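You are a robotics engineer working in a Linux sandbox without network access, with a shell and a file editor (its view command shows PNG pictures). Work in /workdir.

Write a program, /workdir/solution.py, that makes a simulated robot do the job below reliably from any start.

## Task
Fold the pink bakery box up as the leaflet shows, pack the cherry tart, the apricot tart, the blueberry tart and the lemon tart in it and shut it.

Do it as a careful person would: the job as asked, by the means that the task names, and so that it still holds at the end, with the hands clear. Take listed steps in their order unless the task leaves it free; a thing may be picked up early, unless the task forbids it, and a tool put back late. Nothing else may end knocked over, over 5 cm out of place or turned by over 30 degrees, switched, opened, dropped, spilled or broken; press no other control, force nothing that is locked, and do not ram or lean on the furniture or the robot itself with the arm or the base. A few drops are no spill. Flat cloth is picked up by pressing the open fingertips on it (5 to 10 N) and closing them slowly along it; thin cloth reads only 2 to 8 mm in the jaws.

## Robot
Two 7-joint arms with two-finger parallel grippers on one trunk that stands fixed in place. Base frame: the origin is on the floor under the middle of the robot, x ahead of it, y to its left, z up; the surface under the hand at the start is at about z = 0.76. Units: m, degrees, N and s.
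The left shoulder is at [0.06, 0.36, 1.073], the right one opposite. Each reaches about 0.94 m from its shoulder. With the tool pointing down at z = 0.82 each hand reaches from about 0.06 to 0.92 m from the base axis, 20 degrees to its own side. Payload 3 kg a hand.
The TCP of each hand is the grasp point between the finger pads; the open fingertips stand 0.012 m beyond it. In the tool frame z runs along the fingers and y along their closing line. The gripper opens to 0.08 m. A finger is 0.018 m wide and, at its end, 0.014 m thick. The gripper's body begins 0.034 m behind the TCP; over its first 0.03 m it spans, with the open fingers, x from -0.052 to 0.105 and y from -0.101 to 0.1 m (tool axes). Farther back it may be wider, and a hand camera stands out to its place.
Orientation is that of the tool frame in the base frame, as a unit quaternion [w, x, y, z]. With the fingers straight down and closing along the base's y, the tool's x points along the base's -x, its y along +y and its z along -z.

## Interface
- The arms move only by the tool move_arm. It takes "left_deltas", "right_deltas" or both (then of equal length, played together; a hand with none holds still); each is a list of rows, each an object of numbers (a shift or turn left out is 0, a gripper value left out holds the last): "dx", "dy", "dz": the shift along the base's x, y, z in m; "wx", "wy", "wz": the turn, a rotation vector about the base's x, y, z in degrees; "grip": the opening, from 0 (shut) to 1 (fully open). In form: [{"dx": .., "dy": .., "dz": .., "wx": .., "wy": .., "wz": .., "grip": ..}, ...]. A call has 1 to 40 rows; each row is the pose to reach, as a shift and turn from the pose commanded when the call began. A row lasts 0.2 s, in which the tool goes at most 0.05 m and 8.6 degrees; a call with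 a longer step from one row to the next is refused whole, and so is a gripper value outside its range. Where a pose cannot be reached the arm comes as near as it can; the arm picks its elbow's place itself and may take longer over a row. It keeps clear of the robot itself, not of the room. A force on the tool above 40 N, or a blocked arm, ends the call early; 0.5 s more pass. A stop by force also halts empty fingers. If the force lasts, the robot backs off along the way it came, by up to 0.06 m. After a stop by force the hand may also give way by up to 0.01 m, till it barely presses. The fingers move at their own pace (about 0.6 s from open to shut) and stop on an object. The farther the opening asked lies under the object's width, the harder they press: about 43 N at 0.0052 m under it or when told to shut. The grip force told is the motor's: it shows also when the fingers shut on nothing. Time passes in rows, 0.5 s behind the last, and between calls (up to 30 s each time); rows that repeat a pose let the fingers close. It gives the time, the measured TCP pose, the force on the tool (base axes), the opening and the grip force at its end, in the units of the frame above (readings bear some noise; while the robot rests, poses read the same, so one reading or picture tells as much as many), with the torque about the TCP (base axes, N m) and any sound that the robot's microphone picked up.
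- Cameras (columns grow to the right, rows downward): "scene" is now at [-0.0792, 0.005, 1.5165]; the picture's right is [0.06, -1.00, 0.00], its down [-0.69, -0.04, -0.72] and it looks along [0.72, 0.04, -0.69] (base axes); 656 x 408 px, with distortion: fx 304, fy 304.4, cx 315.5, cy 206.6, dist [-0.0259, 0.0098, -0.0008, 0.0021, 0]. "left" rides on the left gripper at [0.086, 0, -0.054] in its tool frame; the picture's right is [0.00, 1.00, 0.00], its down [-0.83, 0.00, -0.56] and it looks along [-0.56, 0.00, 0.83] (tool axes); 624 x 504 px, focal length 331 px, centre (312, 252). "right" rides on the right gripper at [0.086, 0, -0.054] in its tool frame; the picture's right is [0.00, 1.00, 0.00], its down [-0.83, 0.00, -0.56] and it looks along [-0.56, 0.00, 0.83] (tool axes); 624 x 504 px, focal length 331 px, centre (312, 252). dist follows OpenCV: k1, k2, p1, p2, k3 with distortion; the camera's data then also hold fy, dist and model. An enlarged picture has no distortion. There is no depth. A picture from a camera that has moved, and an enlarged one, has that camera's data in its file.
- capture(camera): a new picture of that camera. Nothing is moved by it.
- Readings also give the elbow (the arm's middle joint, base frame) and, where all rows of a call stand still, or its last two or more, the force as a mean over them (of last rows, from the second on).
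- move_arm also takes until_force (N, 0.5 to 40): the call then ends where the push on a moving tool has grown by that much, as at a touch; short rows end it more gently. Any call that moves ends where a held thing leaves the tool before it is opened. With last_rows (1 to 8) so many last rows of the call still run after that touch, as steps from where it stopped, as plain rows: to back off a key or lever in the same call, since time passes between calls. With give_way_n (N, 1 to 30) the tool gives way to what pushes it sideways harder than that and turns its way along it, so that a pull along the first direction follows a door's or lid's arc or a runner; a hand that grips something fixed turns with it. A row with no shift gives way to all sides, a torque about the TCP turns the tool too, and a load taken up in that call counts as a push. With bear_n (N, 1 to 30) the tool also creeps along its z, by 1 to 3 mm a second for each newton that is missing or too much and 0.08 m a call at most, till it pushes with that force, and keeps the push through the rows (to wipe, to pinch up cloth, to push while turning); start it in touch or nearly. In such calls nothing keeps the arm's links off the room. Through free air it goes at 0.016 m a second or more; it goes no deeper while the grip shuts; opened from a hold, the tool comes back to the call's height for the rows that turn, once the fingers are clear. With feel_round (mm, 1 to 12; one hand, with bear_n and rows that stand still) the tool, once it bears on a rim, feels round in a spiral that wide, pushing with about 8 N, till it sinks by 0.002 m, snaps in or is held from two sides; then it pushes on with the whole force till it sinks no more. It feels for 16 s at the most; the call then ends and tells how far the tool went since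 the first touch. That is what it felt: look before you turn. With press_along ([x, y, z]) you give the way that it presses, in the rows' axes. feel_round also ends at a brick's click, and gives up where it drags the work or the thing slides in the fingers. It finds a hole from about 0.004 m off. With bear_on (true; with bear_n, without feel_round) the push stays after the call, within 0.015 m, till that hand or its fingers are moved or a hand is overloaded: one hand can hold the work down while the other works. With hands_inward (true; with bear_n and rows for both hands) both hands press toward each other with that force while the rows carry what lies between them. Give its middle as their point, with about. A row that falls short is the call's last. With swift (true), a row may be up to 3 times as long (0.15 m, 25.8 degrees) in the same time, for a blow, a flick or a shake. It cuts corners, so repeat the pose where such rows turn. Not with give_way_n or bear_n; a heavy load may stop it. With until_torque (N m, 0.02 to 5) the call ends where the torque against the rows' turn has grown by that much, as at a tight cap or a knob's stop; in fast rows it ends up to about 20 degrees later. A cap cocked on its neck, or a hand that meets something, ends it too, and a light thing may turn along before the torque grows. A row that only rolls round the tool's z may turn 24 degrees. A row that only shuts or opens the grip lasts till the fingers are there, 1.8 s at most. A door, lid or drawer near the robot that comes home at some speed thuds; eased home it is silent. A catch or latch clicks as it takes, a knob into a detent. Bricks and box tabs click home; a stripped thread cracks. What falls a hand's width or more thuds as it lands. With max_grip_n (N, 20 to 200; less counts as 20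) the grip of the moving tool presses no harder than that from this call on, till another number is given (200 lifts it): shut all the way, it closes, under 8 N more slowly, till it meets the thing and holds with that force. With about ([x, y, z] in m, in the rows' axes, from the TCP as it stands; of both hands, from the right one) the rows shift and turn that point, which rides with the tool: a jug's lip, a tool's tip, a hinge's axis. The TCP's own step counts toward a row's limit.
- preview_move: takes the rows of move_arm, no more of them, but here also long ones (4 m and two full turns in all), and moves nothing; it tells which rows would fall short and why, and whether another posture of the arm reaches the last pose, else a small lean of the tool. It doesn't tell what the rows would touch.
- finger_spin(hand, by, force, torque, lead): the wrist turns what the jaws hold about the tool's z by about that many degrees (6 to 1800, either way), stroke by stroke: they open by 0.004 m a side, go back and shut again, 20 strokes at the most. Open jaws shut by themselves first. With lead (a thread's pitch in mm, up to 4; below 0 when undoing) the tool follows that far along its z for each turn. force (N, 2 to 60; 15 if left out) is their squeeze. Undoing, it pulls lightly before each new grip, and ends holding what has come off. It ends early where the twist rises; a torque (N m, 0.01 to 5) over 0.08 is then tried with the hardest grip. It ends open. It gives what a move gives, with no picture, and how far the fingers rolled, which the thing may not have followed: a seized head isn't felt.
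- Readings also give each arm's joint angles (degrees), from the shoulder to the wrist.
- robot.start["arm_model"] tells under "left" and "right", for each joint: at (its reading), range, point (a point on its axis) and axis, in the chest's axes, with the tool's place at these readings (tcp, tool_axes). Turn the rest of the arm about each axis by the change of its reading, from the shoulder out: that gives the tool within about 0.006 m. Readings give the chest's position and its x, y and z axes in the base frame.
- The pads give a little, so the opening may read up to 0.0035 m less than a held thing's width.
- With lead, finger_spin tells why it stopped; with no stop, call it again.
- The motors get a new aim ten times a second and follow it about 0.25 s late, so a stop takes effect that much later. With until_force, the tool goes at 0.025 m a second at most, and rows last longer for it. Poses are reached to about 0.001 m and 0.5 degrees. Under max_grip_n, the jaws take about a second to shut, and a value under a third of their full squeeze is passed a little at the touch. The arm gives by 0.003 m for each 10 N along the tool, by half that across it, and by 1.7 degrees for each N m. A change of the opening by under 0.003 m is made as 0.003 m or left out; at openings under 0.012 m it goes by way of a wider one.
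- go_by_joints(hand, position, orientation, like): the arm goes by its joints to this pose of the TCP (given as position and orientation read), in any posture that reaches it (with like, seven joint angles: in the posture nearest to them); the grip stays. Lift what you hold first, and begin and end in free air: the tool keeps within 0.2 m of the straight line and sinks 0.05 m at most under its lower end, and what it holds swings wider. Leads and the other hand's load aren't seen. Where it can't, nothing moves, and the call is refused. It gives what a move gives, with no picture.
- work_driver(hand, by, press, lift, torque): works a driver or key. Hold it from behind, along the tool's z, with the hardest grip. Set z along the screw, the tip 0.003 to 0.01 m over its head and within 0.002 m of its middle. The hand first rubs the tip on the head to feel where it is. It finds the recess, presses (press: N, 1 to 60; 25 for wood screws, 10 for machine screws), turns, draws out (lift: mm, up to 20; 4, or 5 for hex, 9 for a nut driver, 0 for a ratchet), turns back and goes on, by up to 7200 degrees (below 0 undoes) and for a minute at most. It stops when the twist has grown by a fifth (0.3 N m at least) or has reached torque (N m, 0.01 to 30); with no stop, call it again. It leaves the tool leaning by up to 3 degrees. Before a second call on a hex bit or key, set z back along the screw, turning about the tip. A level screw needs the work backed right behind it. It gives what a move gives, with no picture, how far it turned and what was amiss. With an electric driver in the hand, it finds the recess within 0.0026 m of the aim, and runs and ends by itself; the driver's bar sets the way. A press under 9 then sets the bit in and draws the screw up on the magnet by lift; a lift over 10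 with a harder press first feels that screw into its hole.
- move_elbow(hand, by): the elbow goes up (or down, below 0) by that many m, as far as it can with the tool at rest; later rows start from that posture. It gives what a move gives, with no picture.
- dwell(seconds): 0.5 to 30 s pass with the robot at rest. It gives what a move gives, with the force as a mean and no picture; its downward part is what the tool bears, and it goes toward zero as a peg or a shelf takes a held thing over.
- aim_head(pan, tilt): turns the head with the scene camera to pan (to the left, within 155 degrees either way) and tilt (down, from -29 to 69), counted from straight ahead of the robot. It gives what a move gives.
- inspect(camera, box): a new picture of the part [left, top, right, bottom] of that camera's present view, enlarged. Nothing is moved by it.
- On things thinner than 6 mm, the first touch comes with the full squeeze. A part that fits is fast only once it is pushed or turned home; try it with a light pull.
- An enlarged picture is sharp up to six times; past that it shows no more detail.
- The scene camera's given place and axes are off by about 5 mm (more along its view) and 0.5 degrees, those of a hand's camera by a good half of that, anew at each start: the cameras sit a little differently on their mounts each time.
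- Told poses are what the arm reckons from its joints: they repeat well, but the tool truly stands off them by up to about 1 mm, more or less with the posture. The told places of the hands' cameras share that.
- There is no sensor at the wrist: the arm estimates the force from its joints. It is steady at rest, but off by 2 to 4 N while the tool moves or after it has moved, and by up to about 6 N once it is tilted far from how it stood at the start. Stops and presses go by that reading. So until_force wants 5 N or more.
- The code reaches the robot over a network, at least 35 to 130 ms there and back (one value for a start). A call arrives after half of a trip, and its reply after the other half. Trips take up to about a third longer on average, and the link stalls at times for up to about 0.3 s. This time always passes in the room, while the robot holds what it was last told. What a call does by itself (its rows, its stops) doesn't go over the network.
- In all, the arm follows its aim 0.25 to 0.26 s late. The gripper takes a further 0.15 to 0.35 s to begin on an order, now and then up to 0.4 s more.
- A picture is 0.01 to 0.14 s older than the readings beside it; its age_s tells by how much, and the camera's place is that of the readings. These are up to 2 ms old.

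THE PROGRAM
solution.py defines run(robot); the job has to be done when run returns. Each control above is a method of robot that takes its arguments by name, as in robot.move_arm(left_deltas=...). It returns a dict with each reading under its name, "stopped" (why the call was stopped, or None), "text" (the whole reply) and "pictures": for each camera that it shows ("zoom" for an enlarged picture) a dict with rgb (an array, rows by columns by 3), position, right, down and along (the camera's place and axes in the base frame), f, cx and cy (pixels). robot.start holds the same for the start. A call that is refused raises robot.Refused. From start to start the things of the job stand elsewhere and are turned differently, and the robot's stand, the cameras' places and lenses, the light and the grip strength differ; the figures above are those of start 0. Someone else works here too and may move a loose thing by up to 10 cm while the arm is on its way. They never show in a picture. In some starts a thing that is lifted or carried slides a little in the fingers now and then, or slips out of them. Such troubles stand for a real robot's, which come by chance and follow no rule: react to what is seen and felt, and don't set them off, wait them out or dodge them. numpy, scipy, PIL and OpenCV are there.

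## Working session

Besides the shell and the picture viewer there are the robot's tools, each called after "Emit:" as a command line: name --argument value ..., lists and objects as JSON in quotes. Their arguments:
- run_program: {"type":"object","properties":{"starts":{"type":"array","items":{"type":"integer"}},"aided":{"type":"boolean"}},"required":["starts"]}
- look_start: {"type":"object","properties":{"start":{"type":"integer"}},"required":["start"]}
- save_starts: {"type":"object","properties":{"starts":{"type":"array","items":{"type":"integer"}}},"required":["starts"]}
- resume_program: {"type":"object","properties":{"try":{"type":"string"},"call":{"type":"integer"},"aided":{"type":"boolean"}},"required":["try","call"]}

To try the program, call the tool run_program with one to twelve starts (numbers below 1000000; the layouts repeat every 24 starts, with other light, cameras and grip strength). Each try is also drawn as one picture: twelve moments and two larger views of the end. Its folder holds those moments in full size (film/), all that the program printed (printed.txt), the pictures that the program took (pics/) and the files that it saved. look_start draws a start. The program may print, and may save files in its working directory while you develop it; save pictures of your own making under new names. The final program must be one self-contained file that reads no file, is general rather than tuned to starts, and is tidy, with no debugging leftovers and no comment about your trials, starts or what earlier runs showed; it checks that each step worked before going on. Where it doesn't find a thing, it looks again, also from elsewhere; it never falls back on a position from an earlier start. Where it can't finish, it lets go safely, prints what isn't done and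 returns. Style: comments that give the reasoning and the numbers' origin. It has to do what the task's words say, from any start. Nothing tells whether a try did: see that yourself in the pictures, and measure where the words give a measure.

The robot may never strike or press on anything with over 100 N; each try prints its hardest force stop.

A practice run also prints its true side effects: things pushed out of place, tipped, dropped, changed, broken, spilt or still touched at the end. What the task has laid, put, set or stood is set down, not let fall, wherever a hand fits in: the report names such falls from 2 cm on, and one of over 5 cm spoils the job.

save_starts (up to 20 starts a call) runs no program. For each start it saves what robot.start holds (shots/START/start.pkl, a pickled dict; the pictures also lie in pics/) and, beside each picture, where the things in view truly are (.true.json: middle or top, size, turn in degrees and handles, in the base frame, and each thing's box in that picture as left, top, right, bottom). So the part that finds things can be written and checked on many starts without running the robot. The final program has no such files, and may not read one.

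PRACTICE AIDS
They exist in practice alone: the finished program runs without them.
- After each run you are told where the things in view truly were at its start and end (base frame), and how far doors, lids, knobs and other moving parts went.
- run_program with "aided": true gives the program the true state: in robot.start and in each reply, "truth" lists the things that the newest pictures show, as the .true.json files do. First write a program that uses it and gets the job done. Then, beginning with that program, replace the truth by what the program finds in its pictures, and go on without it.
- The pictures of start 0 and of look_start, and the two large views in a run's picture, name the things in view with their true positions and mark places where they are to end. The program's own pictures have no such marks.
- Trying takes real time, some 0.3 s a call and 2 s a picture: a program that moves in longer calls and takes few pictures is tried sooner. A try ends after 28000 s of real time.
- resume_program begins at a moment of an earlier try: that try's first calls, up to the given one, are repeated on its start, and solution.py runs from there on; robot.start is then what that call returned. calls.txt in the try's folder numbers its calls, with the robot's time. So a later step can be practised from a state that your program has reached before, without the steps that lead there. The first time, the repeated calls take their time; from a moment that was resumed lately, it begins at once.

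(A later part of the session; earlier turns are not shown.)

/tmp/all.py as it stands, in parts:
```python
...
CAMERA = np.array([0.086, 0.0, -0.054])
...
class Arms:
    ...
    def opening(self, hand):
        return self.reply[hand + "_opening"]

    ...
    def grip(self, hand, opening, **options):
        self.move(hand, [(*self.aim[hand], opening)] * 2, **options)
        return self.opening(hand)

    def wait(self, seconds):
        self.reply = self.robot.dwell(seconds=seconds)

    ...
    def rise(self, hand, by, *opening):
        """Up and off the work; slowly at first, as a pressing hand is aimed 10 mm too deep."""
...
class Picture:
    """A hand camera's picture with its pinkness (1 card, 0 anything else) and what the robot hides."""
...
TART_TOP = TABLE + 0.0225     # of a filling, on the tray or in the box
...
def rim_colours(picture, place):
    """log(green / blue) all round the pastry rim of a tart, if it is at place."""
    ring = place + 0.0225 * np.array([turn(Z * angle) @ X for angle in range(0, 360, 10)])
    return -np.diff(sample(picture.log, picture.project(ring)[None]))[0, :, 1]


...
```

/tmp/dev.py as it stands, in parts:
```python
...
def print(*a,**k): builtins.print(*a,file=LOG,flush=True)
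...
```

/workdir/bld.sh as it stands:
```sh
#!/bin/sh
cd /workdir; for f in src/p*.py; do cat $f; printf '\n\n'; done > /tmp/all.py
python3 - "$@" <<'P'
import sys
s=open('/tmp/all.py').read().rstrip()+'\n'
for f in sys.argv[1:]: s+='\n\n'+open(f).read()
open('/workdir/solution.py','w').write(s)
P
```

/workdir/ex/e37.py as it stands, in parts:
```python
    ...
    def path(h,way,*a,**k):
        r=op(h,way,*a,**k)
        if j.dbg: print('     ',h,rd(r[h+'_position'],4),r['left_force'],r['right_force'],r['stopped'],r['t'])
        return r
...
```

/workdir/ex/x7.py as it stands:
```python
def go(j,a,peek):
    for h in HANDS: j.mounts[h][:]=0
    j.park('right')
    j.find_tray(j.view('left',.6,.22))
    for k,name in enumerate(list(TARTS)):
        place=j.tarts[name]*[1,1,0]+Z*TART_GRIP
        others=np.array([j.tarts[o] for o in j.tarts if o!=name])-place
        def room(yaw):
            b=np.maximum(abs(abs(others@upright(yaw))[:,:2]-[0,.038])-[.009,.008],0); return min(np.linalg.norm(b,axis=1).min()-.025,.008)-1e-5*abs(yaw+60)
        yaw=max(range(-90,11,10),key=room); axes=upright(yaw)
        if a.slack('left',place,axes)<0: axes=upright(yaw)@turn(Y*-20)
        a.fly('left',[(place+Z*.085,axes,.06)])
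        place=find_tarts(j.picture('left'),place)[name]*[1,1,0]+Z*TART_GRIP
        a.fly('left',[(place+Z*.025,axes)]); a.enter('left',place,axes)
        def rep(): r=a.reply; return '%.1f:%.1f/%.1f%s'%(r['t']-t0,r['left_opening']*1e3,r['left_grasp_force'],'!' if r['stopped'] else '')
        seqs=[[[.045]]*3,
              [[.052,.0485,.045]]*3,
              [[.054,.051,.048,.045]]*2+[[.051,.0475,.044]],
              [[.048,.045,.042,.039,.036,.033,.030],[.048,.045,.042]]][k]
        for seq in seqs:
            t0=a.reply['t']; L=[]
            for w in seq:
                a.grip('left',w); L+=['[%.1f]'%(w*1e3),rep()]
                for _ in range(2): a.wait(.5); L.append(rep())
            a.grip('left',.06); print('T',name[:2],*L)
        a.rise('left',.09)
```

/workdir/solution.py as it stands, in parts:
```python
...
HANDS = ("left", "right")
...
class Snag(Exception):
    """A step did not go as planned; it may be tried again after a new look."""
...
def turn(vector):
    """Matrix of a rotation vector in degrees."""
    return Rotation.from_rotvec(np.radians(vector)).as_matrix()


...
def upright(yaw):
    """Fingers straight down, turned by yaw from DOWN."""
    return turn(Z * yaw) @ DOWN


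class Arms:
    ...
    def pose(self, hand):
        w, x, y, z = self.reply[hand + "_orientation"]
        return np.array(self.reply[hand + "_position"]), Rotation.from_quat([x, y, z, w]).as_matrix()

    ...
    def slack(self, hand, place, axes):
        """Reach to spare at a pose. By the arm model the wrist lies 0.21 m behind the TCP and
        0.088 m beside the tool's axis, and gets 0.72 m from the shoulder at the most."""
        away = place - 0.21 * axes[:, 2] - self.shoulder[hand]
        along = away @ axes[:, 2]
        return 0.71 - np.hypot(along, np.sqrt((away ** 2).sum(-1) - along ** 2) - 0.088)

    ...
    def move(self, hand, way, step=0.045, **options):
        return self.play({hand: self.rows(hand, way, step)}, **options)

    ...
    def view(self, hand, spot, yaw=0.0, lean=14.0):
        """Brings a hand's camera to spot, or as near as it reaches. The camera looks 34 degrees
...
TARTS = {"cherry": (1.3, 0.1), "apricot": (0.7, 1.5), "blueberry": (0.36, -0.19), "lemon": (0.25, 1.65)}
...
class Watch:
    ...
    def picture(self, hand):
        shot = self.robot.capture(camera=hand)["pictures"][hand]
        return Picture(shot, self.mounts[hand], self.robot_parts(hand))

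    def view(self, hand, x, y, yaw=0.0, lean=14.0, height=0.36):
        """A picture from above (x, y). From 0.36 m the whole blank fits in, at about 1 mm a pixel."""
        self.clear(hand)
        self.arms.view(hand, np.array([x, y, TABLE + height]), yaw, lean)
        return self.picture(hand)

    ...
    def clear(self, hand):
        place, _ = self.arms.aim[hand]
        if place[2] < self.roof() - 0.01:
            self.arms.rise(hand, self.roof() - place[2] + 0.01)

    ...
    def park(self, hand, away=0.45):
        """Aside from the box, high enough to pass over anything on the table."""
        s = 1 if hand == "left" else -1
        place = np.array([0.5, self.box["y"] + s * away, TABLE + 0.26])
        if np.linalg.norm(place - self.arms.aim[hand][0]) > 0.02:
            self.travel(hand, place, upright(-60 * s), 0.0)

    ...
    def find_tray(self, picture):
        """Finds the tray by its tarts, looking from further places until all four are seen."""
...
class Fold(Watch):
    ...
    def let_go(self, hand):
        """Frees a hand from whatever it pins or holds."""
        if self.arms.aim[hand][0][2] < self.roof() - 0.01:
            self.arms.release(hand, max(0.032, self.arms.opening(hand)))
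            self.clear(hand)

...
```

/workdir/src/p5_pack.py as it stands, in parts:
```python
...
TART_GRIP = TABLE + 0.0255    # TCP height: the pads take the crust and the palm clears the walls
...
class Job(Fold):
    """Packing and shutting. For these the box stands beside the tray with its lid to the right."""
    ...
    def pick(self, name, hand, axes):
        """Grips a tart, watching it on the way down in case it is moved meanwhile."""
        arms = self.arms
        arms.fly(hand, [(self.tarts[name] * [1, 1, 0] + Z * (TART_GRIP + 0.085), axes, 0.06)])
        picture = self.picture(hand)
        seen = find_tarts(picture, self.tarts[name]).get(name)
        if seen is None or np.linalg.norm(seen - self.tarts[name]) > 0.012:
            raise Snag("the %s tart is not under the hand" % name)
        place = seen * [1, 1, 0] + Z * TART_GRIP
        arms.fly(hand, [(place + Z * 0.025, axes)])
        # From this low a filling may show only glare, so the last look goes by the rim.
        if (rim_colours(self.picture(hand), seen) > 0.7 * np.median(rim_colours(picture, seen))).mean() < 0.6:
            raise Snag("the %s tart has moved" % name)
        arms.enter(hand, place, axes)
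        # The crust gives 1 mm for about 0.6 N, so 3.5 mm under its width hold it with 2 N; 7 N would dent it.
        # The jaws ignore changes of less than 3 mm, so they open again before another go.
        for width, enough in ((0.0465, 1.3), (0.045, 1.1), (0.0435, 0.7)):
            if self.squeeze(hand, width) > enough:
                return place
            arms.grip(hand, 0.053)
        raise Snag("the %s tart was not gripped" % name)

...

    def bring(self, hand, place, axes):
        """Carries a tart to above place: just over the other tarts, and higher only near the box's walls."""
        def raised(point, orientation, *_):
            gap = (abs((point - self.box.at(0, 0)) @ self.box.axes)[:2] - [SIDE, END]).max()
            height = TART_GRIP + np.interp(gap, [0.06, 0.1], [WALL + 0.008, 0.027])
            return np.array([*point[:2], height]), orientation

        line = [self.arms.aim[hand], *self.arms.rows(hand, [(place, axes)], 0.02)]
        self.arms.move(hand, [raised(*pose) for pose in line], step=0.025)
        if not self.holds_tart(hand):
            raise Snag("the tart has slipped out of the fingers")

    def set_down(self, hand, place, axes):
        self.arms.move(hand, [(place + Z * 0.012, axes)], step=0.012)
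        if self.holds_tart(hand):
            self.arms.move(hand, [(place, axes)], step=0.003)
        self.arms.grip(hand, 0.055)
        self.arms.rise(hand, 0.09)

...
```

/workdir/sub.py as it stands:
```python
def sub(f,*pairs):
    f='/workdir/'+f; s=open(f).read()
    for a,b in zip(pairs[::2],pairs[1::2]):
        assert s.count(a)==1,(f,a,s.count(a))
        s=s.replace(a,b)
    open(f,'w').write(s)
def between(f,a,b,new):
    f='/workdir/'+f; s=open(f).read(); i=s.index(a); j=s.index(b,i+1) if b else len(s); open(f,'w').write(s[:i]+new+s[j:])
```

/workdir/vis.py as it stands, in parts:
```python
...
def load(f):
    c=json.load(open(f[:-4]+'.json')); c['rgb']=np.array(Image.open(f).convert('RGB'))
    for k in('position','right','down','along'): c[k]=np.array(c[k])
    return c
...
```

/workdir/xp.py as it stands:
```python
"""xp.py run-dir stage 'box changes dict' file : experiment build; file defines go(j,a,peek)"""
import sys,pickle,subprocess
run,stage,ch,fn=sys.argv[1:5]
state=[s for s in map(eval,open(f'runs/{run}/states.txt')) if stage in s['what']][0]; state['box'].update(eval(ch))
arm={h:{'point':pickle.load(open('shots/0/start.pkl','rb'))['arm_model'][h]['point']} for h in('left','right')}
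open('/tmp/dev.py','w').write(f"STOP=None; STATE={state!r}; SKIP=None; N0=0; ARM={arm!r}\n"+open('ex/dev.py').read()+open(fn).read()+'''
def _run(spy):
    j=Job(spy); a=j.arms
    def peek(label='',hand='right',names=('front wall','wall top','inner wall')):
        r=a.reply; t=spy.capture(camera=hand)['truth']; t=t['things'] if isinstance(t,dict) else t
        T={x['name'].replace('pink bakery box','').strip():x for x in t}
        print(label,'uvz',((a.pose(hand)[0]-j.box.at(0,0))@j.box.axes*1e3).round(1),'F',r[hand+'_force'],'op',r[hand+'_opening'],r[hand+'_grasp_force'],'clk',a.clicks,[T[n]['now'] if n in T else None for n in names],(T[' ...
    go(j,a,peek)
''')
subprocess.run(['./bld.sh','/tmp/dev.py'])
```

```bash
cd /workdir && for s in 601 38 40; do echo $s; grep "^T\|Error" runs/073_start$s/log.txt | sed -E 's/ [0-9]+\.[0-9]:/ /g' | cut -c6-; done
```

```text
601
A 44.3/2.8! 44.2/2.5 44.2/3.0 44.2/2.4
A 44.5/2.8! 44.3/2.5 44.3/2.5 44.3/2.5
A 44.3/2.5! 44.3/3.1 44.3/2.6 44.3/3.2
A 44.5/2.7! 44.5/2.9 44.5/2.0 44.5/2.7
A 44.5/2.6! 44.3/2.9 44.3/2.7 44.3/2.6
A 44.5/2.6! 44.3/2.8 44.3/2.7 44.3/2.6
A 40.0/10.6! 46.4/7.8 46.1/1.3 46.1/1.8
B 46.6/0.8 41.0/12.9 46.1/1.2 46.1/1.3
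B 45.8/1.8 45.8/1.6 45.8/1.6 45.8/1.5
B 45.4/1.9 45.4/1.8 45.4/1.9 45.4/2.0
B 45.6/1.8 45.6/1.7 45.6/1.5 45.6/2.3
B 45.6/2.3! 45.6/2.0 45.6/2.1 45.6/1.8
B 45.4/1.5 45.4/1.0 45.4/1.6 45.4/2.0
B 46.2/1.1 46.2/1.5 46.2/1.5 46.2/1.8
C 49.3/0.1 45.0/1.6! 45.0/1.3 45.0/1.7 45.0/2.0
C 49.9/0.1 45.0/1.9! 45.0/2.0 45.0/1.7 45.0/1.6
C 49.9/0.1 45.0/2.1! 45.0/1.9 45.0/1.8 45.0/2.0
C 49.9/0.1 45.1/2.1! 45.1/1.7 45.1/1.3 45.0/1.4
C 49.1/0.3 44.8/1.9! 44.6/1.1 44.6/1.4 44.6/2.1
C 49.8/0.1 45.1/1.3! 45.0/1.9 45.0/1.7 45.1/1.4
C 49.1/0.3 41.8/15.4! 46.1/1.5 45.9/0.6 45.8/0.8
D 46.1/1.6 46.1/1.5 46.1/0.9 46.1/1.4
D 40.0/10.6! 46.2/0.3 46.2/1.1 46.2/1.0
D 39.8/9.9! 46.6/0.2 39.4/8.9 46.2/1.3
D 45.4/1.5! 45.4/1.2 45.4/1.6 45.4/1.5
D 45.4/2.1! 45.3/1.6 45.3/1.5 45.3/1.0
D 45.0/2.3! 45.0/1.3 45.0/1.7 45.0/1.4
D 45.1/2.2! 45.1/1.3 45.1/1.4 45.1/1.4
38
A 44.6/4.0! 44.6/3.6 44.6/3.5 44.6/3.9
A 44.6/4.1! 44.4/4.0 44.4/3.9 44.4/3.7
A 44.6/4.5! 44.4/4.0 44.4/4.3 44.4/3.9
A 44.6/4.5! 44.4/3.9 44.4/3.7 44.4/3.4
A 41.2/12.6! 46.7/1.7 46.7/1.8 46.7/2.2
A 44.4/4.5! 44.4/4.0 44.4/4.5 44.4/4.2
A 44.4/4.7! 47.4/7.9 46.7/1.3 42.6/15.9
B 46.2/2.7! 46.2/2.2 46.2/2.1 46.2/2.2
B 40.5/11.1! 46.0/2.7 46.0/0.0 46.7/1.9
B 46.9/1.7 40.7/11.4 46.5/2.5 46.5/2.0
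B 40.5/11.0! 46.2/1.4 46.5/1.8 46.5/1.9
B 40.7/10.4! 46.7/0.9 46.9/1.6 46.9/2.4
B 46.5/2.3 46.5/2.6 46.5/2.5 46.5/2.4
B 46.2/2.4 46.2/1.8 46.2/1.8 46.2/1.8
C 49.5/0.5 44.6/3.4! 44.6/3.5 44.6/3.7 44.6/3.1
C 49.7/1.0 46.0/1.9! 46.0/2.5 46.0/2.0 46.0/2.6
C 49.2/0.4 40.5/10.7! 46.7/2.0 46.7/2.0 46.7/1.6
C 49.7/0.5 44.2/4.2! 47.6/1.3 47.1/0.0 40.7/11.4
C 49.5/0.3 44.6/3.1! 44.6/3.1 44.6/3.6 44.6/3.1
C 49.9/0.1 45.3/2.0! 45.3/2.6 45.3/3.0 45.3/2.4
C 49.5/0.1 42.1/14.3! 46.7/1.0 46.5/1.6 46.5/1.8
D 46.0/2.5! 46.0/3.0 46.0/2.3 46.0/2.9
D 45.5/2.7! 45.8/2.3 45.8/2.5 45.8/2.9
D 46.7/1.2 40.5/11.3 46.5/2.1 46.5/2.6
D 46.5/0.2! 46.5/1.9 46.7/1.6 46.5/2.1
D 41.6/13.1! 46.7/2.0 40.5/11.1 46.5/2.9
D 46.0/2.5! 46.0/3.0 46.2/2.4 46.0/2.8
D 40.9/11.0! 46.5/6.4 49.0/7.7 47.1/0.4
40
A 44.9/4.5! 44.5/4.2 44.5/3.8 44.5/3.8
A 44.5/4.1! 44.5/3.3 44.5/4.1 44.5/4.5
A 44.9/4.6! 44.5/4.1 44.5/3.5 44.5/3.8
A 44.5/4.2! 44.5/3.9 44.5/4.7 44.5/4.2
A 44.9/4.1! 44.5/4.0 44.5/3.8 44.5/4.0
A 46.4/2.6 46.4/2.6 46.4/2.1 46.4/1.8
A 44.9/4.4! 44.5/4.3 44.5/4.3 44.5/4.5
B 46.4/0.1 46.4/2.2 46.4/2.4 46.4/2.6
B 41.7/1.9! 44.1/21.3 46.8/1.3 46.0/0.0
B 40.6/12.6! 46.4/1.8 46.4/2.1 46.4/2.4
B 42.1/15.6 46.0/0.5 46.4/1.9 46.4/2.1
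B 46.4/2.4 45.6/0.1 46.4/2.0 46.4/2.2
B 46.4/2.0 46.4/1.9 46.4/2.5 46.4/2.3
B 46.4/2.7 46.4/2.4 46.4/2.0 46.4/1.9
C 49.5/0.7 44.9/4.3! 44.5/3.6 44.5/3.5 44.5/3.8
C 49.5/0.4 46.4/2.0! 46.4/2.1 46.4/2.0 46.4/1.8
C 49.5/0.0 44.9/3.7! 44.9/4.1 44.9/3.2 44.9/3.4
C 49.9/0.5 44.9/2.2! 45.2/2.6 45.2/2.9 45.2/2.9
C 49.5/0.2 40.2/11.9! 46.4/1.8 46.4/2.3 46.4/1.5
C 49.5/0.2 45.6/0.3! 46.0/1.2 46.0/1.6 46.0/1.4
C 49.5/0.2 44.5/3.0! 44.5/3.5 44.5/3.7 44.5/3.3
D 45.6/2.2 45.6/1.9 45.6/2.1 45.6/2.4
D 46.4/4.2 45.6/2.0 45.6/2.9 45.6/1.9
D 45.6/2.8! 45.6/2.6 45.6/2.9 45.6/2.2
D 45.6/2.3 45.6/2.3 45.6/2.2 45.6/2.2
D 46.4/1.9 41.3/14.2 46.8/1.3 46.4/0.6
D 40.2/11.5 46.0/0.8 46.4/2.2 46.4/2.1
D 41.0/10.5! 46.4/6.2 46.8/1.3 46.8/1.5
```

```bash
cd /workdir && python3 - <<'E'
s=open('ex/x7.py').read()
a=s.index("        seqs=["); b=s.index("        a.rise('left',.09)")
s=s[:a]+"""        w=[.045,.044,.043,.042][k]; L=['%.0f'%(w*1e3)]
        for n in range(10):
            t0=a.reply['t']; a.grip('left',w); S=[(a.opening('left'),a.reply['left_grasp_force'])]
            for _ in range(3): a.wait(.5); S.append((a.opening('left'),a.reply['left_grasp_force']))
            S=np.array(S); L.append('%s%.1f/%.1f'%(''.join('(%.1f)'%(o*1e3) for o in S[:,0] if o<w-.003),S[-1,0]*1e3,np.median(S[1:,1])))
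            a.grip('left',.053)
        a.grip('left',.06); print('T',name[:2],*L)
"""+s[b:]
open('ex/x10.py','w').write(s)
E
python3 xp.py 069_start25 "cherry" "{}" ex/x10.py
```

```text
(no output)
```

Emit:
run_program --starts '[601,38]' --aided true

```text
start 601: the program ran to its end; ended at 257 s after 227 calls; force stops 0; side effects: blueberry tart broken; lemon tart broken; picture: runs/074_start601/film.png
truly, at the start (base frame, m): pink bakery box middle [0.744, -0.37, 0.761], turned 25.0 degrees; cherry tart middle [0.618, 0.205, 0.774], turned 23.0 degrees; pink bakery box inside top [0.743, -0.368, 0.763], turned 25.0 degrees; apricot tart middle [0.699, 0.239, 0.774], turned 46.0 degrees; blueberry tart middle [0.647, 0.139, 0.774], turned 69.0 degrees; lemon tart middle [0.728, 0.173, 0.774], turned 92.0 degrees; pink bakery box left back ear middle [0.595, -0.327, 0.761], turned to 0.0 degrees (shut 90.0, open 0.0); pink bakery box left lid wing middle [0.561, -0.231, 0.761], turned to 0.0 degrees (shut 90.0, open 0.0); tin tart tray middle [0.673, 0.189, 0.766], turned 23.0 degrees; measure button middle [0.657, 0.347, 0.789], slid to -0.0 (shut 0.0, open 0.003); pink bakery box left side middle [0.638, -0.419, 0.761], turned to 0.0 degrees (shut 90.0, open 0.0); laser measure middle [0.675, 0.35, 0.773], turned 8.0 degrees; pink bakery box lid middle [0.659, -0.189, 0.761], turned to 0.0 degrees (shut 90.0, open 0.0); pink bakery box back wall middle [0.7, -0.277, 0.761], turned to -0.0 degrees (shut 90.0, open 0.0); pink bakery box lid flap middle [0.62, -0.105, 0.761], turned to 0.0 degrees (shut 90.0, open 0.0); pink bakery box left front ear middle [0.681, -0.512, 0.761], turned to -0.0 degrees (shut 90.0, open 0.0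)
truly, at the end (base frame, m): pink bakery box middle [0.744, -0.37, 0.761], turned 25.0 degrees; cherry tart middle [0.618, 0.205, 0.774], turned 23.0 degrees; pink bakery box inside top [0.743, -0.368, 0.763], turned 25.0 degrees; apricot tart middle [0.699, 0.239, 0.774], turned 48.0 degrees; blueberry tart middle [0.646, 0.138, 0.774], turned 70.0 degrees; lemon tart middle [0.728, 0.173, 0.774], turned 89.0 degrees; tin tart tray middle [0.673, 0.189, 0.766], turned 23.0 degrees; laser measure middle [0.675, 0.35, 0.773], turned 8.0 degrees; glass water bottle middle [0.985, 0.265, 0.912], turned 20.0 degrees; pink bakery box left side middle [0.638, -0.419, 0.761], turned to 0.0 degrees (shut 90.0, open 0.0); pink bakery box left front ear middle [0.681, -0.512, 0.761], turned to -0.0 degrees (shut 90.0, open 0.0); pink bakery box lid flap middle [0.62, -0.105, 0.761], turned to 0.0 degrees (shut 90.0, open 0.0); pink bakery box left back ear middle [0.595, -0.327, 0.761], turned to 0.0 degrees (shut 90.0, open 0.0); bottle stopper middle [0.985, 0.265, 1.065], turned 20.0 degrees; pink bakery box right lid wing middle [0.754, -0.141, 0.761], turned to 0.0 degrees (shut 90.0, open 0.0); pink bakery box left lid wing middle [0.561, -0.231, 0.761], turned to 0.0 degrees (shut 90.0, open 0.0)
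truly, parts that move: pink bakery box left back ear turns from 90 (shut) to 0 (open) degrees: 0 at the start, 0 to 0 on the way, 0 at the end; pink bakery box left lid wing turns from 90 (shut) to 0 (open) degrees: 0 at the start, 0 to 0 on the way, 0 at the end; measure button slides from 0 (shut) to 3 (open) mm: -0 at the start, -0 to -0 on the way, -0 at the end; pink bakery box left side turns from 90 (shut) to 0 (open) degrees: 0 at the start, 0 to 0 on the way, 0 at the end; pink bakery box lid turns from 90 (shut) to 0 (open) degrees: 0 at the start, 0 to 0 on the way, 0 at the end; pink bakery box back wall turns from 90 (shut) to 0 (open) degrees: -0 at the start, -0 to -0 on the way, -0 at the end; pink bakery box lid flap turns from 90 (shut) to 0 (open) degrees: 0 at the start, 0 to 0 on the way, 0 at the end; pink bakery box left front ear turns from 90 (shut) to 0 (open) degrees: -0 at the start, -0 to -0 on the way, -0 at the end

start 38: the program ran to its end; ended at 259 s after 227 calls; force stops 0; side effects: none; picture: runs/074_start38/film.png
truly, at the start (base frame, m): pink bakery box middle [0.733, -0.29, 0.761], turned -3.0 degrees; cherry tart middle [0.706, 0.123, 0.774], turned 110.0 degrees; pink bakery box inside top [0.733, -0.288, 0.763], turned -3.0 degrees; apricot tart middle [0.676, 0.206, 0.774], turned 133.0 degrees; blueberry tart middle [0.774, 0.147, 0.774], turned 156.0 degrees; lemon tart middle [0.744, 0.23, 0.774], turned 179.0 degrees; measure button middle [0.657, 0.397, 0.789], slid to -0.0 (shut 0.0, open 0.003); tin tart tray middle [0.725, 0.176, 0.766], turned 110.0 degrees; pink bakery box left back ear middle [0.621, -0.183, 0.761], turned to 0.0 degrees (shut 90.0, open 0.0); laser measure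 middle [0.675, 0.4, 0.773], turned 8.0 degrees; pink bakery box left side middle [0.616, -0.284, 0.761], turned to 0.0 degrees (shut 90.0, open 0.0); pink bakery box left lid wing middle [0.637, -0.082, 0.761], turned to 0.0 degrees (shut 90.0, open 0.0); pink bakery box left front ear middle [0.611, -0.386, 0.761], turned to -0.0 degrees (shut 90.0, open 0.0); pink bakery box back wall middle [0.738, -0.188, 0.761], turned to -0.0 degrees (shut 90.0, open 0.0); pink bakery box lid flap middle [0.748, 0.001, 0.761], turned to 0.0 degrees (shut 90.0, open 0.0); pink bakery box lid middle [0.743, -0.091, 0.761], turned to 0.0 degrees (shut 90.0, open 0.0)
truly, at the end (base frame, m): pink bakery box middle [0.733, -0.29, 0.761], turned -3.0 degrees; cherry tart middle [0.707, 0.124, 0.774], turned 109.0 degrees; pink bakery box inside top [0.733, -0.288, 0.763], turned -3.0 degrees; apricot tart middle [0.677, 0.206, 0.774], turned 133.0 degrees; blueberry tart middle [0.774, 0.147, 0.774], turned 155.0 degrees; lemon tart middle [0.745, 0.23, 0.774], turned -179.0 degrees; tin tart tray middle [0.725, 0.176, 0.766], turned 110.0 degrees; measure button middle [0.657, 0.397, 0.789], slid to -0.0 (shut 0.0, open 0.003); laser measure middle [0.675, 0.4, 0.773], turned 8.0 degrees; glass water bottle middle [0.985, 0.315, 0.912], turned 20.0 degrees; pink bakery box lid flap middle [0.748, 0.001, 0.761], turned to 0.0 degrees (shut 90.0, open 0.0); pink bakery box left front ear middle [0.611, -0.386, 0.761], turned to -0.0 degrees (shut 90.0, open 0.0); bottle stopper middle [0.985, 0.315, 1.065], turned 20.0 degrees; pink bakery box lid middle [0.743, -0.091, 0.761], turned to 0.0 degrees (shut 90.0, open 0.0); pink bakery box inner wall middle [0.725, -0.45, 0.761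], turned to -0.0 degrees (shut 90.0, open 0.0); pink bakery box left lid wing middle [0.637, -0.082, 0.761], turned to 0.0 degrees (shut 90.0, open 0.0)
truly, parts that move: measure button slides from 0 (shut) to 3 (open) mm: -0 at the start, -0 to -0 on the way, -0 at the end; pink bakery box left back ear turns from 90 (shut) to 0 (open) degrees: 0 at the start, 0 to 0 on the way, 0 at the end; pink bakery box left side turns from 90 (shut) to 0 (open) degrees: 0 at the start, 0 to 0 on the way, 0 at the end; pink bakery box left lid wing turns from 90 (shut) to 0 (open) degrees: 0 at the start, 0 to 0 on the way, 0 at the end; pink bakery box left front ear turns from 90 (shut) to 0 (open) degrees: -0 at the start, -0 to -0 on the way, -0 at the end; pink bakery box back wall turns from 90 (shut) to 0 (open) degrees: -0 at the start, -0 to -0 on the way, -0 at the end; pink bakery box lid flap turns from 90 (shut) to 0 (open) degrees: 0 at the start, 0 to 0 on the way, 0 at the end; pink bakery box lid turns from 90 (shut) to 0 (open) degrees: 0 at the start, 0 to 0 on the way, 0 at the end
```

```bash
cd /workdir && for s in 601 38; do echo $s; grep "^T\|Error" runs/074_start$s/log.txt; done; python3 - <<'E'
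from PIL import Image
import glob
fs=['/workdir/runs/072_start601/pics/%s_left.png'%n for n in (451,458,472,495)]
ims=[Image.open(f).resize((468,378)) for f in fs]
m=Image.new('RGB',(936,756))
for k,i in enumerate(ims): m.paste(i,(468*(k%2),378*(k//2)))
m.save('/tmp/m.png')
E
```

```text
601
T ch 45 (39.8)39.8/4.0 44.5/2.0 45.0/1.1 (38.6)45.1/1.3 (38.7)45.3/1.3 43.5/1.8 45.0/1.1 (38.7)45.1/0.9 44.0/1.7 (39.0)45.1/1.1
T ap 44 42.6/3.9 44.5/2.3 42.2/4.4 42.7/4.1 42.9/4.0 44.5/1.2 42.7/2.7 (38.2)(38.7)44.2/1.6 42.6/2.5 42.2/2.8
T bl 43 43.0/0.7 41.3/2.1 41.4/1.9 41.4/2.7 (37.0)(36.5)43.4/2.6 41.8/2.0 41.8/1.5 43.0/0.5 41.8/2.0 41.8/2.0
T le 42 40.6/6.3 42.9/3.5 (37.4)42.4/1.3 40.6/2.5 42.1/1.4 (37.4)42.2/1.5 41.3/2.0 40.6/2.4 42.2/1.5 40.6/2.3
38
T ch 45 (39.8)45.5/2.5 (40.0)45.5/1.3 43.5/5.2 43.5/5.1 (40.5)45.8/2.5 (40.3)45.8/2.7 (40.0)44.9/3.1 43.7/5.1 45.3/1.6 (40.5)45.1/3.4
T ap 44 42.8/5.8 42.6/6.3 (39.6)44.4/1.2 42.8/5.1 (39.1)44.6/2.8 42.3/6.0 43.7/6.2 42.3/5.8 42.3/6.2 42.6/5.4
T bl 43 (38.4)43.5/2.4 41.9/4.3 41.6/4.8 (38.4)43.5/2.9 41.6/4.3 41.9/4.5 41.6/4.7 41.4/4.7 (37.7)43.2/1.6 41.6/4.6
T le 42 41.6/7.5 (38.2)(37.5)42.1/7.8 (38.0)42.8/3.3 40.5/6.0 40.5/6.6 (38.0)43.0/2.6 41.9/4.3 (38.2)43.0/3.2 (38.0)42.8/3.2 (38.0)42.8/3.3
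```

View /tmp/m.png

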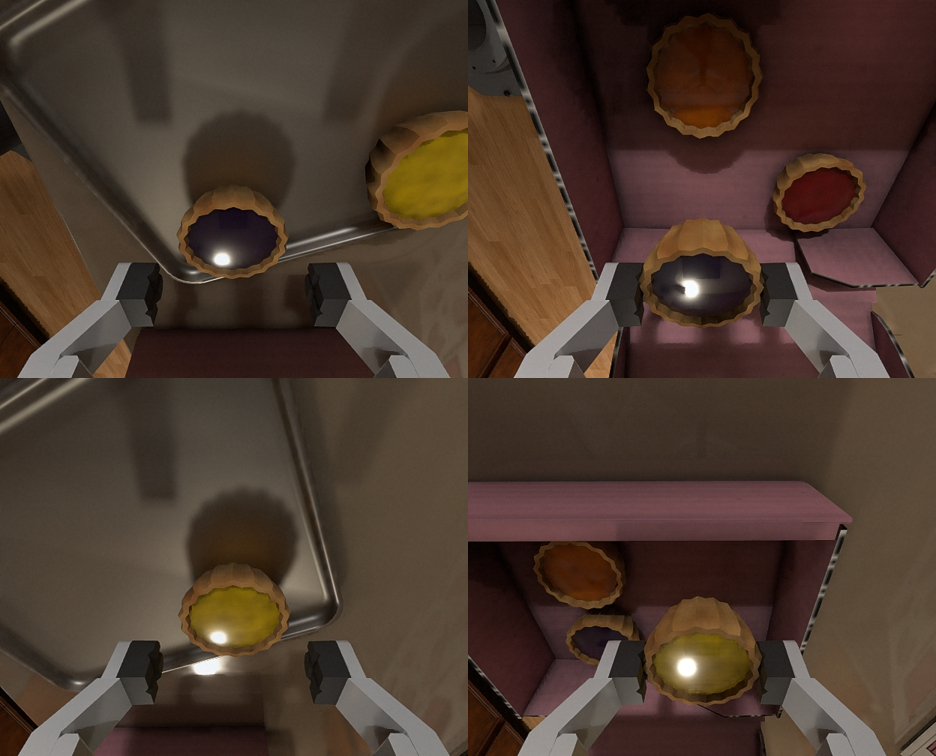

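```bash
cd /workdir && ./bld.sh && cat > /tmp/h1.py <<'E'
import sys,glob,pickle,numpy as np
sys.path.insert(0,'/workdir'); from solution import *
M=np.array([[0,1,0],[-.83,0,-.56],[-.56,0,.83]]); M/=np.linalg.norm(M,axis=1,keepdims=True)
pos=[];neg=[]
for r in sorted(glob.glob('/workdir/runs/069_*')+glob.glob('/workdir/runs/067_*')):
    st=[s for s in map(eval,open(r+'/states.txt')) if 'cherry' in s['what']]
    if not st: continue
    crust=None
    for f in sorted(glob.glob(r+'/v*.pkl')):
        if int(f[-8:-4])<st[0]['n']: continue
        d=pickle.load(open(f,'rb')); p=Picture(d['shot'],d['mount'],d['parts'])
        R=(M.T@p.axes).T; tcp=p.place-R@CAMERA
        if tcp[2]>0.9: continue
        T=[np.array(v['centre']) for k,v in d['truth'].items() if k in('ct','at','bt','lt')]
        if not T: continue
        near=min(T,key=lambda c:np.linalg.norm(c+Z*.012-tcp)); dist=np.linalg.norm(near+Z*.012-tcp)
        if .07<dist<.1 and np.linalg.norm((near-tcp)[:2])<.01: crust=.7*np.median(rim_colours(p,near*[1,1,0]+Z*TART_TOP))
        if crust is None: continue
        sh=[round(float((rim_colours(p,tcp-Z*dz)>crust).mean()),2) for dz in (.001,.003,.005)]
        (pos if dist<.012 else neg).append((sh,r[-6:],d['n'],d['hand'][0],round(dist*1e3)))
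for k in range(3): print(k,'pos',np.percentile([p[0][k] for p in pos],[0,5,25,50]),'neg',np.percentile([p[0][k] for p in neg],[50,75,95,100]))
print(len(pos),len(neg)); print(sorted(pos,key=lambda p:p[0][1])[:5]); print(sorted(neg,key=lambda p:-p[0][1])[:5])
E
python3 /tmp/h1.py
```

```text
0 pos [0.06  0.167 0.325 0.5  ] neg [0.08 0.14 0.44 0.53]
1 pos [0.11   0.4675 0.7725 0.89  ] neg [0.08 0.17 0.42 0.58]
2 pos [0.14   0.75   0.9125 0.97  ] neg [0.06   0.2425 0.3705 0.61  ]
60 134
[([0.06, 0.11, 0.14], 'tart35', 349, 'l', 8), ([0.17, 0.31, 0.75], 'tart28', 387, 'l', 6), ([0.44, 0.42, 0.97], 'tart34', 392, 'l', 2), ([0.11, 0.47, 0.89], 'tart32', 380, 'l', 5), ([0.53, 0.53, 0.86], 'tart30', 414, 'l', 3)]
[([0.53, 0.58, 0.61], 'tart25', 375, 'l', 24), ([0.53, 0.53, 0.5], 'tart28', 364, 'l', 25), ([0.5, 0.53, 0.61], 'tart42', 374, 'l', 25), ([0.44, 0.47, 0.42], 'tart30', 373, 'l', 26), ([0.47, 0.42, 0.33], 'tart28', 352, 'l', 58)]
```

```bash
cd /workdir && sed -e 's/sh=\[.*/sh=[round(float((rim_colours(p,tcp-Z*.005)>t).mean()),2) for t in (.3,.35,.4)]+[round(crust\/.7,2)]/' -e 's/(pos if dist<.012 else neg).append/(pos if dist<.012 else neg if dist>.04 else []).append/' /tmp/h1.py > /tmp/h2.py && echo "print(np.percentile([p[0][3] for p in pos],[0,50,100]))" >> /tmp/h2.py && python3 /tmp/h2.py
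```

```text
0 pos [0.22   0.8085 0.9625 1.    ] neg [0.17  0.28  0.536 0.75 ]
1 pos [0.17  0.75  0.94  0.985] neg [0.    0.08  0.366 0.61 ]
2 pos [0.14   0.7485 0.89   0.955 ] neg [0.    0.06  0.182 0.44 ]
60 69
[([0.22, 0.17, 0.14, np.float32(0.58)], 'tart35', 349, 'l', 8), ([0.83, 0.75, 0.75, np.float32(0.57)], 'tart37', 384, 'l', 1), ([0.78, 0.75, 0.72, np.float32(0.58)], 'tart25', 362, 'l', 4), ([0.81, 0.75, 0.69, np.float32(0.53)], 'tart39', 389, 'l', 1), ([0.78, 0.78, 0.75, np.float32(0.54)], 'tart25', 452, 'l', 5)]
[([0.75, 0.61, 0.25, np.float32(0.68)], 'tart28', 350, 'l', 86), ([0.5, 0.44, 0.44, np.float32(0.68)], 'tart28', 352, 'l', 58), ([0.56, 0.39, 0.11, np.float32(0.66)], 'tart28', 332, 'l', 85), ([0.58, 0.39, 0.11, np.float32(0.67)], 'tart28', 362, 'l', 86), ([0.61, 0.33, 0.28, np.float32(0.63)], 'tart25', 373, 'l', 83)]
[0.50999999 0.57999998 0.67000002]
```

```bash
cd /workdir && cat > /tmp/e1.py <<'E'
from sub import *
between('src/p5_pack.py',"        # The crust gives 1 mm for about","    def bring",'''        # The crust gives 1 mm for about 0.6 N, so 3 mm under its width hold it with 2 N. The jaws may dart
        # 6 mm past the opening asked, so anything under 45 mm could press with the 7 N that dent it.
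        # They also ignore changes of less than 3 mm, so they open again before another go.
        for width, enough in ((0.047, 1.2), (0.046, 0.9), (0.045, 0.6)):
            arms.grip(hand, width, max_grip_n=20)
            if self.grip_force(hand) > enough:
                return place
            arms.grip(hand, 0.06)
        raise Snag("the %s tart was not gripped" % name)

    def grip_force(self, hand):
        """The median of three readings in a row, once the jaws have stopped hunting round their opening."""
        openings, forces = [], []
        while len(openings) < 12 and (len(openings) < 3 or np.ptp(openings[-3:]) > 0.0002):
            self.arms.wait(0.5)
            openings.append(self.arms.opening(hand))
            forces.append(self.arms.reply[hand + "_grasp_force"])
        return np.median(forces[-3:])

    def feels_tart(self, hand):
        """Empty jaws read 0.3 N at the most."""
        return self.arms.reply[hand + "_grasp_force"] > 0.5 or self.grip_force(hand) > 0.35

    def holds_tart(self, hand):
        """A tart that hangs too loosely to be felt still shows its rim between the jaws (0.4 lies midway
        between the colours of pastry and table)."""
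        if self.feels_tart(hand):
            return True
        return (rim_colours(self.picture(hand), self.arms.pose(hand)[0] - Z * 0.005) > 0.4).mean() > 0.55

''')
sub('src/p5_pack.py','''        self.arms.move(hand, [(place + Z * 0.012, axes)], step=0.012)
        if self.holds_tart(hand):
''','''        """The last 12 mm would bring empty fingertips down on a tart that has slipped out."""
        self.arms.move(hand, [(place + Z * 0.012, axes)], step=0.012)
        if self.feels_tart(hand):
''')
E
PYTHONPATH=. python3 /tmp/e1.py && ./bld.sh && grep -n "squeeze(" solution.py; awk 'length>120{print FILENAME": "FNR": "length}' solution.py; python3 mock.py 0 1 2>&1 | tail -4
cat > ex/x11.py <<'E'
def go(j,a,peek):
    for h in HANDS: j.mounts[h][:]=0
    j.park('right')
    j.find_tray(j.view('left',.6,.22))
    _g=Job.grip_force; L=[]
    def g(self,hand):
        o=a.opening(hand); f=_g(self,hand); L.append('%s%.1f/%.1f'%('(%.1f)'%(o*1e3) if o<.0425 else '',a.opening(hand)*1e3,f)); return f
    Job.grip_force=g
    for k,name in enumerate(list(TARTS)):
        place=j.tarts[name]*[1,1,0]+Z*TART_GRIP
        others=np.array([j.tarts[o] for o in j.tarts if o!=name])-place
        def room(yaw):
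            b=np.maximum(abs(abs(others@upright(yaw))[:,:2]-[0,.038])-[.009,.008],0); return min(np.linalg.norm(b,axis=1).min()-.025,.008)-1e-5*abs(yaw+60)
        yaw=max(range(-90,11,10),key=room); axes=upright(yaw)
        if a.slack('left',place,axes)<0: axes=upright(yaw)@turn(Y*-20)
        for n in range(4):
            try:
                p=j.pick(name,'left',axes)
                a.move('left',[(p+Z*.03,axes),(p+Z*.06,axes),(p+Z*.06-Y*.1,axes),(p+Z*.06,axes)],step=.025)
                r=a.reply; L.append('up %.1f/%.1f'%(r['left_opening']*1e3,r['left_grasp_force']))
                L.append('%.2f'%(rim_colours(j.picture('left'),a.pose('left')[0]-Z*.005)>.4).mean())
                j.set_down('left',p,axes); j.tarts[name]=p*[1,1,0]+Z*TART_TOP
            except Snag as s: L.append(str(s)); j.let_go('left')
            L.append('|')
        print('T',name[:2],*L); L.clear()
E
python3 xp.py 069_start25 "cherry" "{}" ex/x11.py
```

```text
## 1 [0.744, -0.37, 0.761] 25.0 edge 0.552 tray [0.673 0.189]
   drag [ 0.112 -0.315 25.   ]   carry [ 0.112 -0.315  0.   ]   carry [   0.112   -0.065 -180.   ]
      ch (-0.035, 0.034) 0.014 left 5 -90 ap (0.035, -0.028) 0.015 left 0 -90 bl (-0.035, -0.028) 0.015 left 0 -90 le (0.035, 0.034) 0.015 left 0 -90
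  t 829 cpu 4
```

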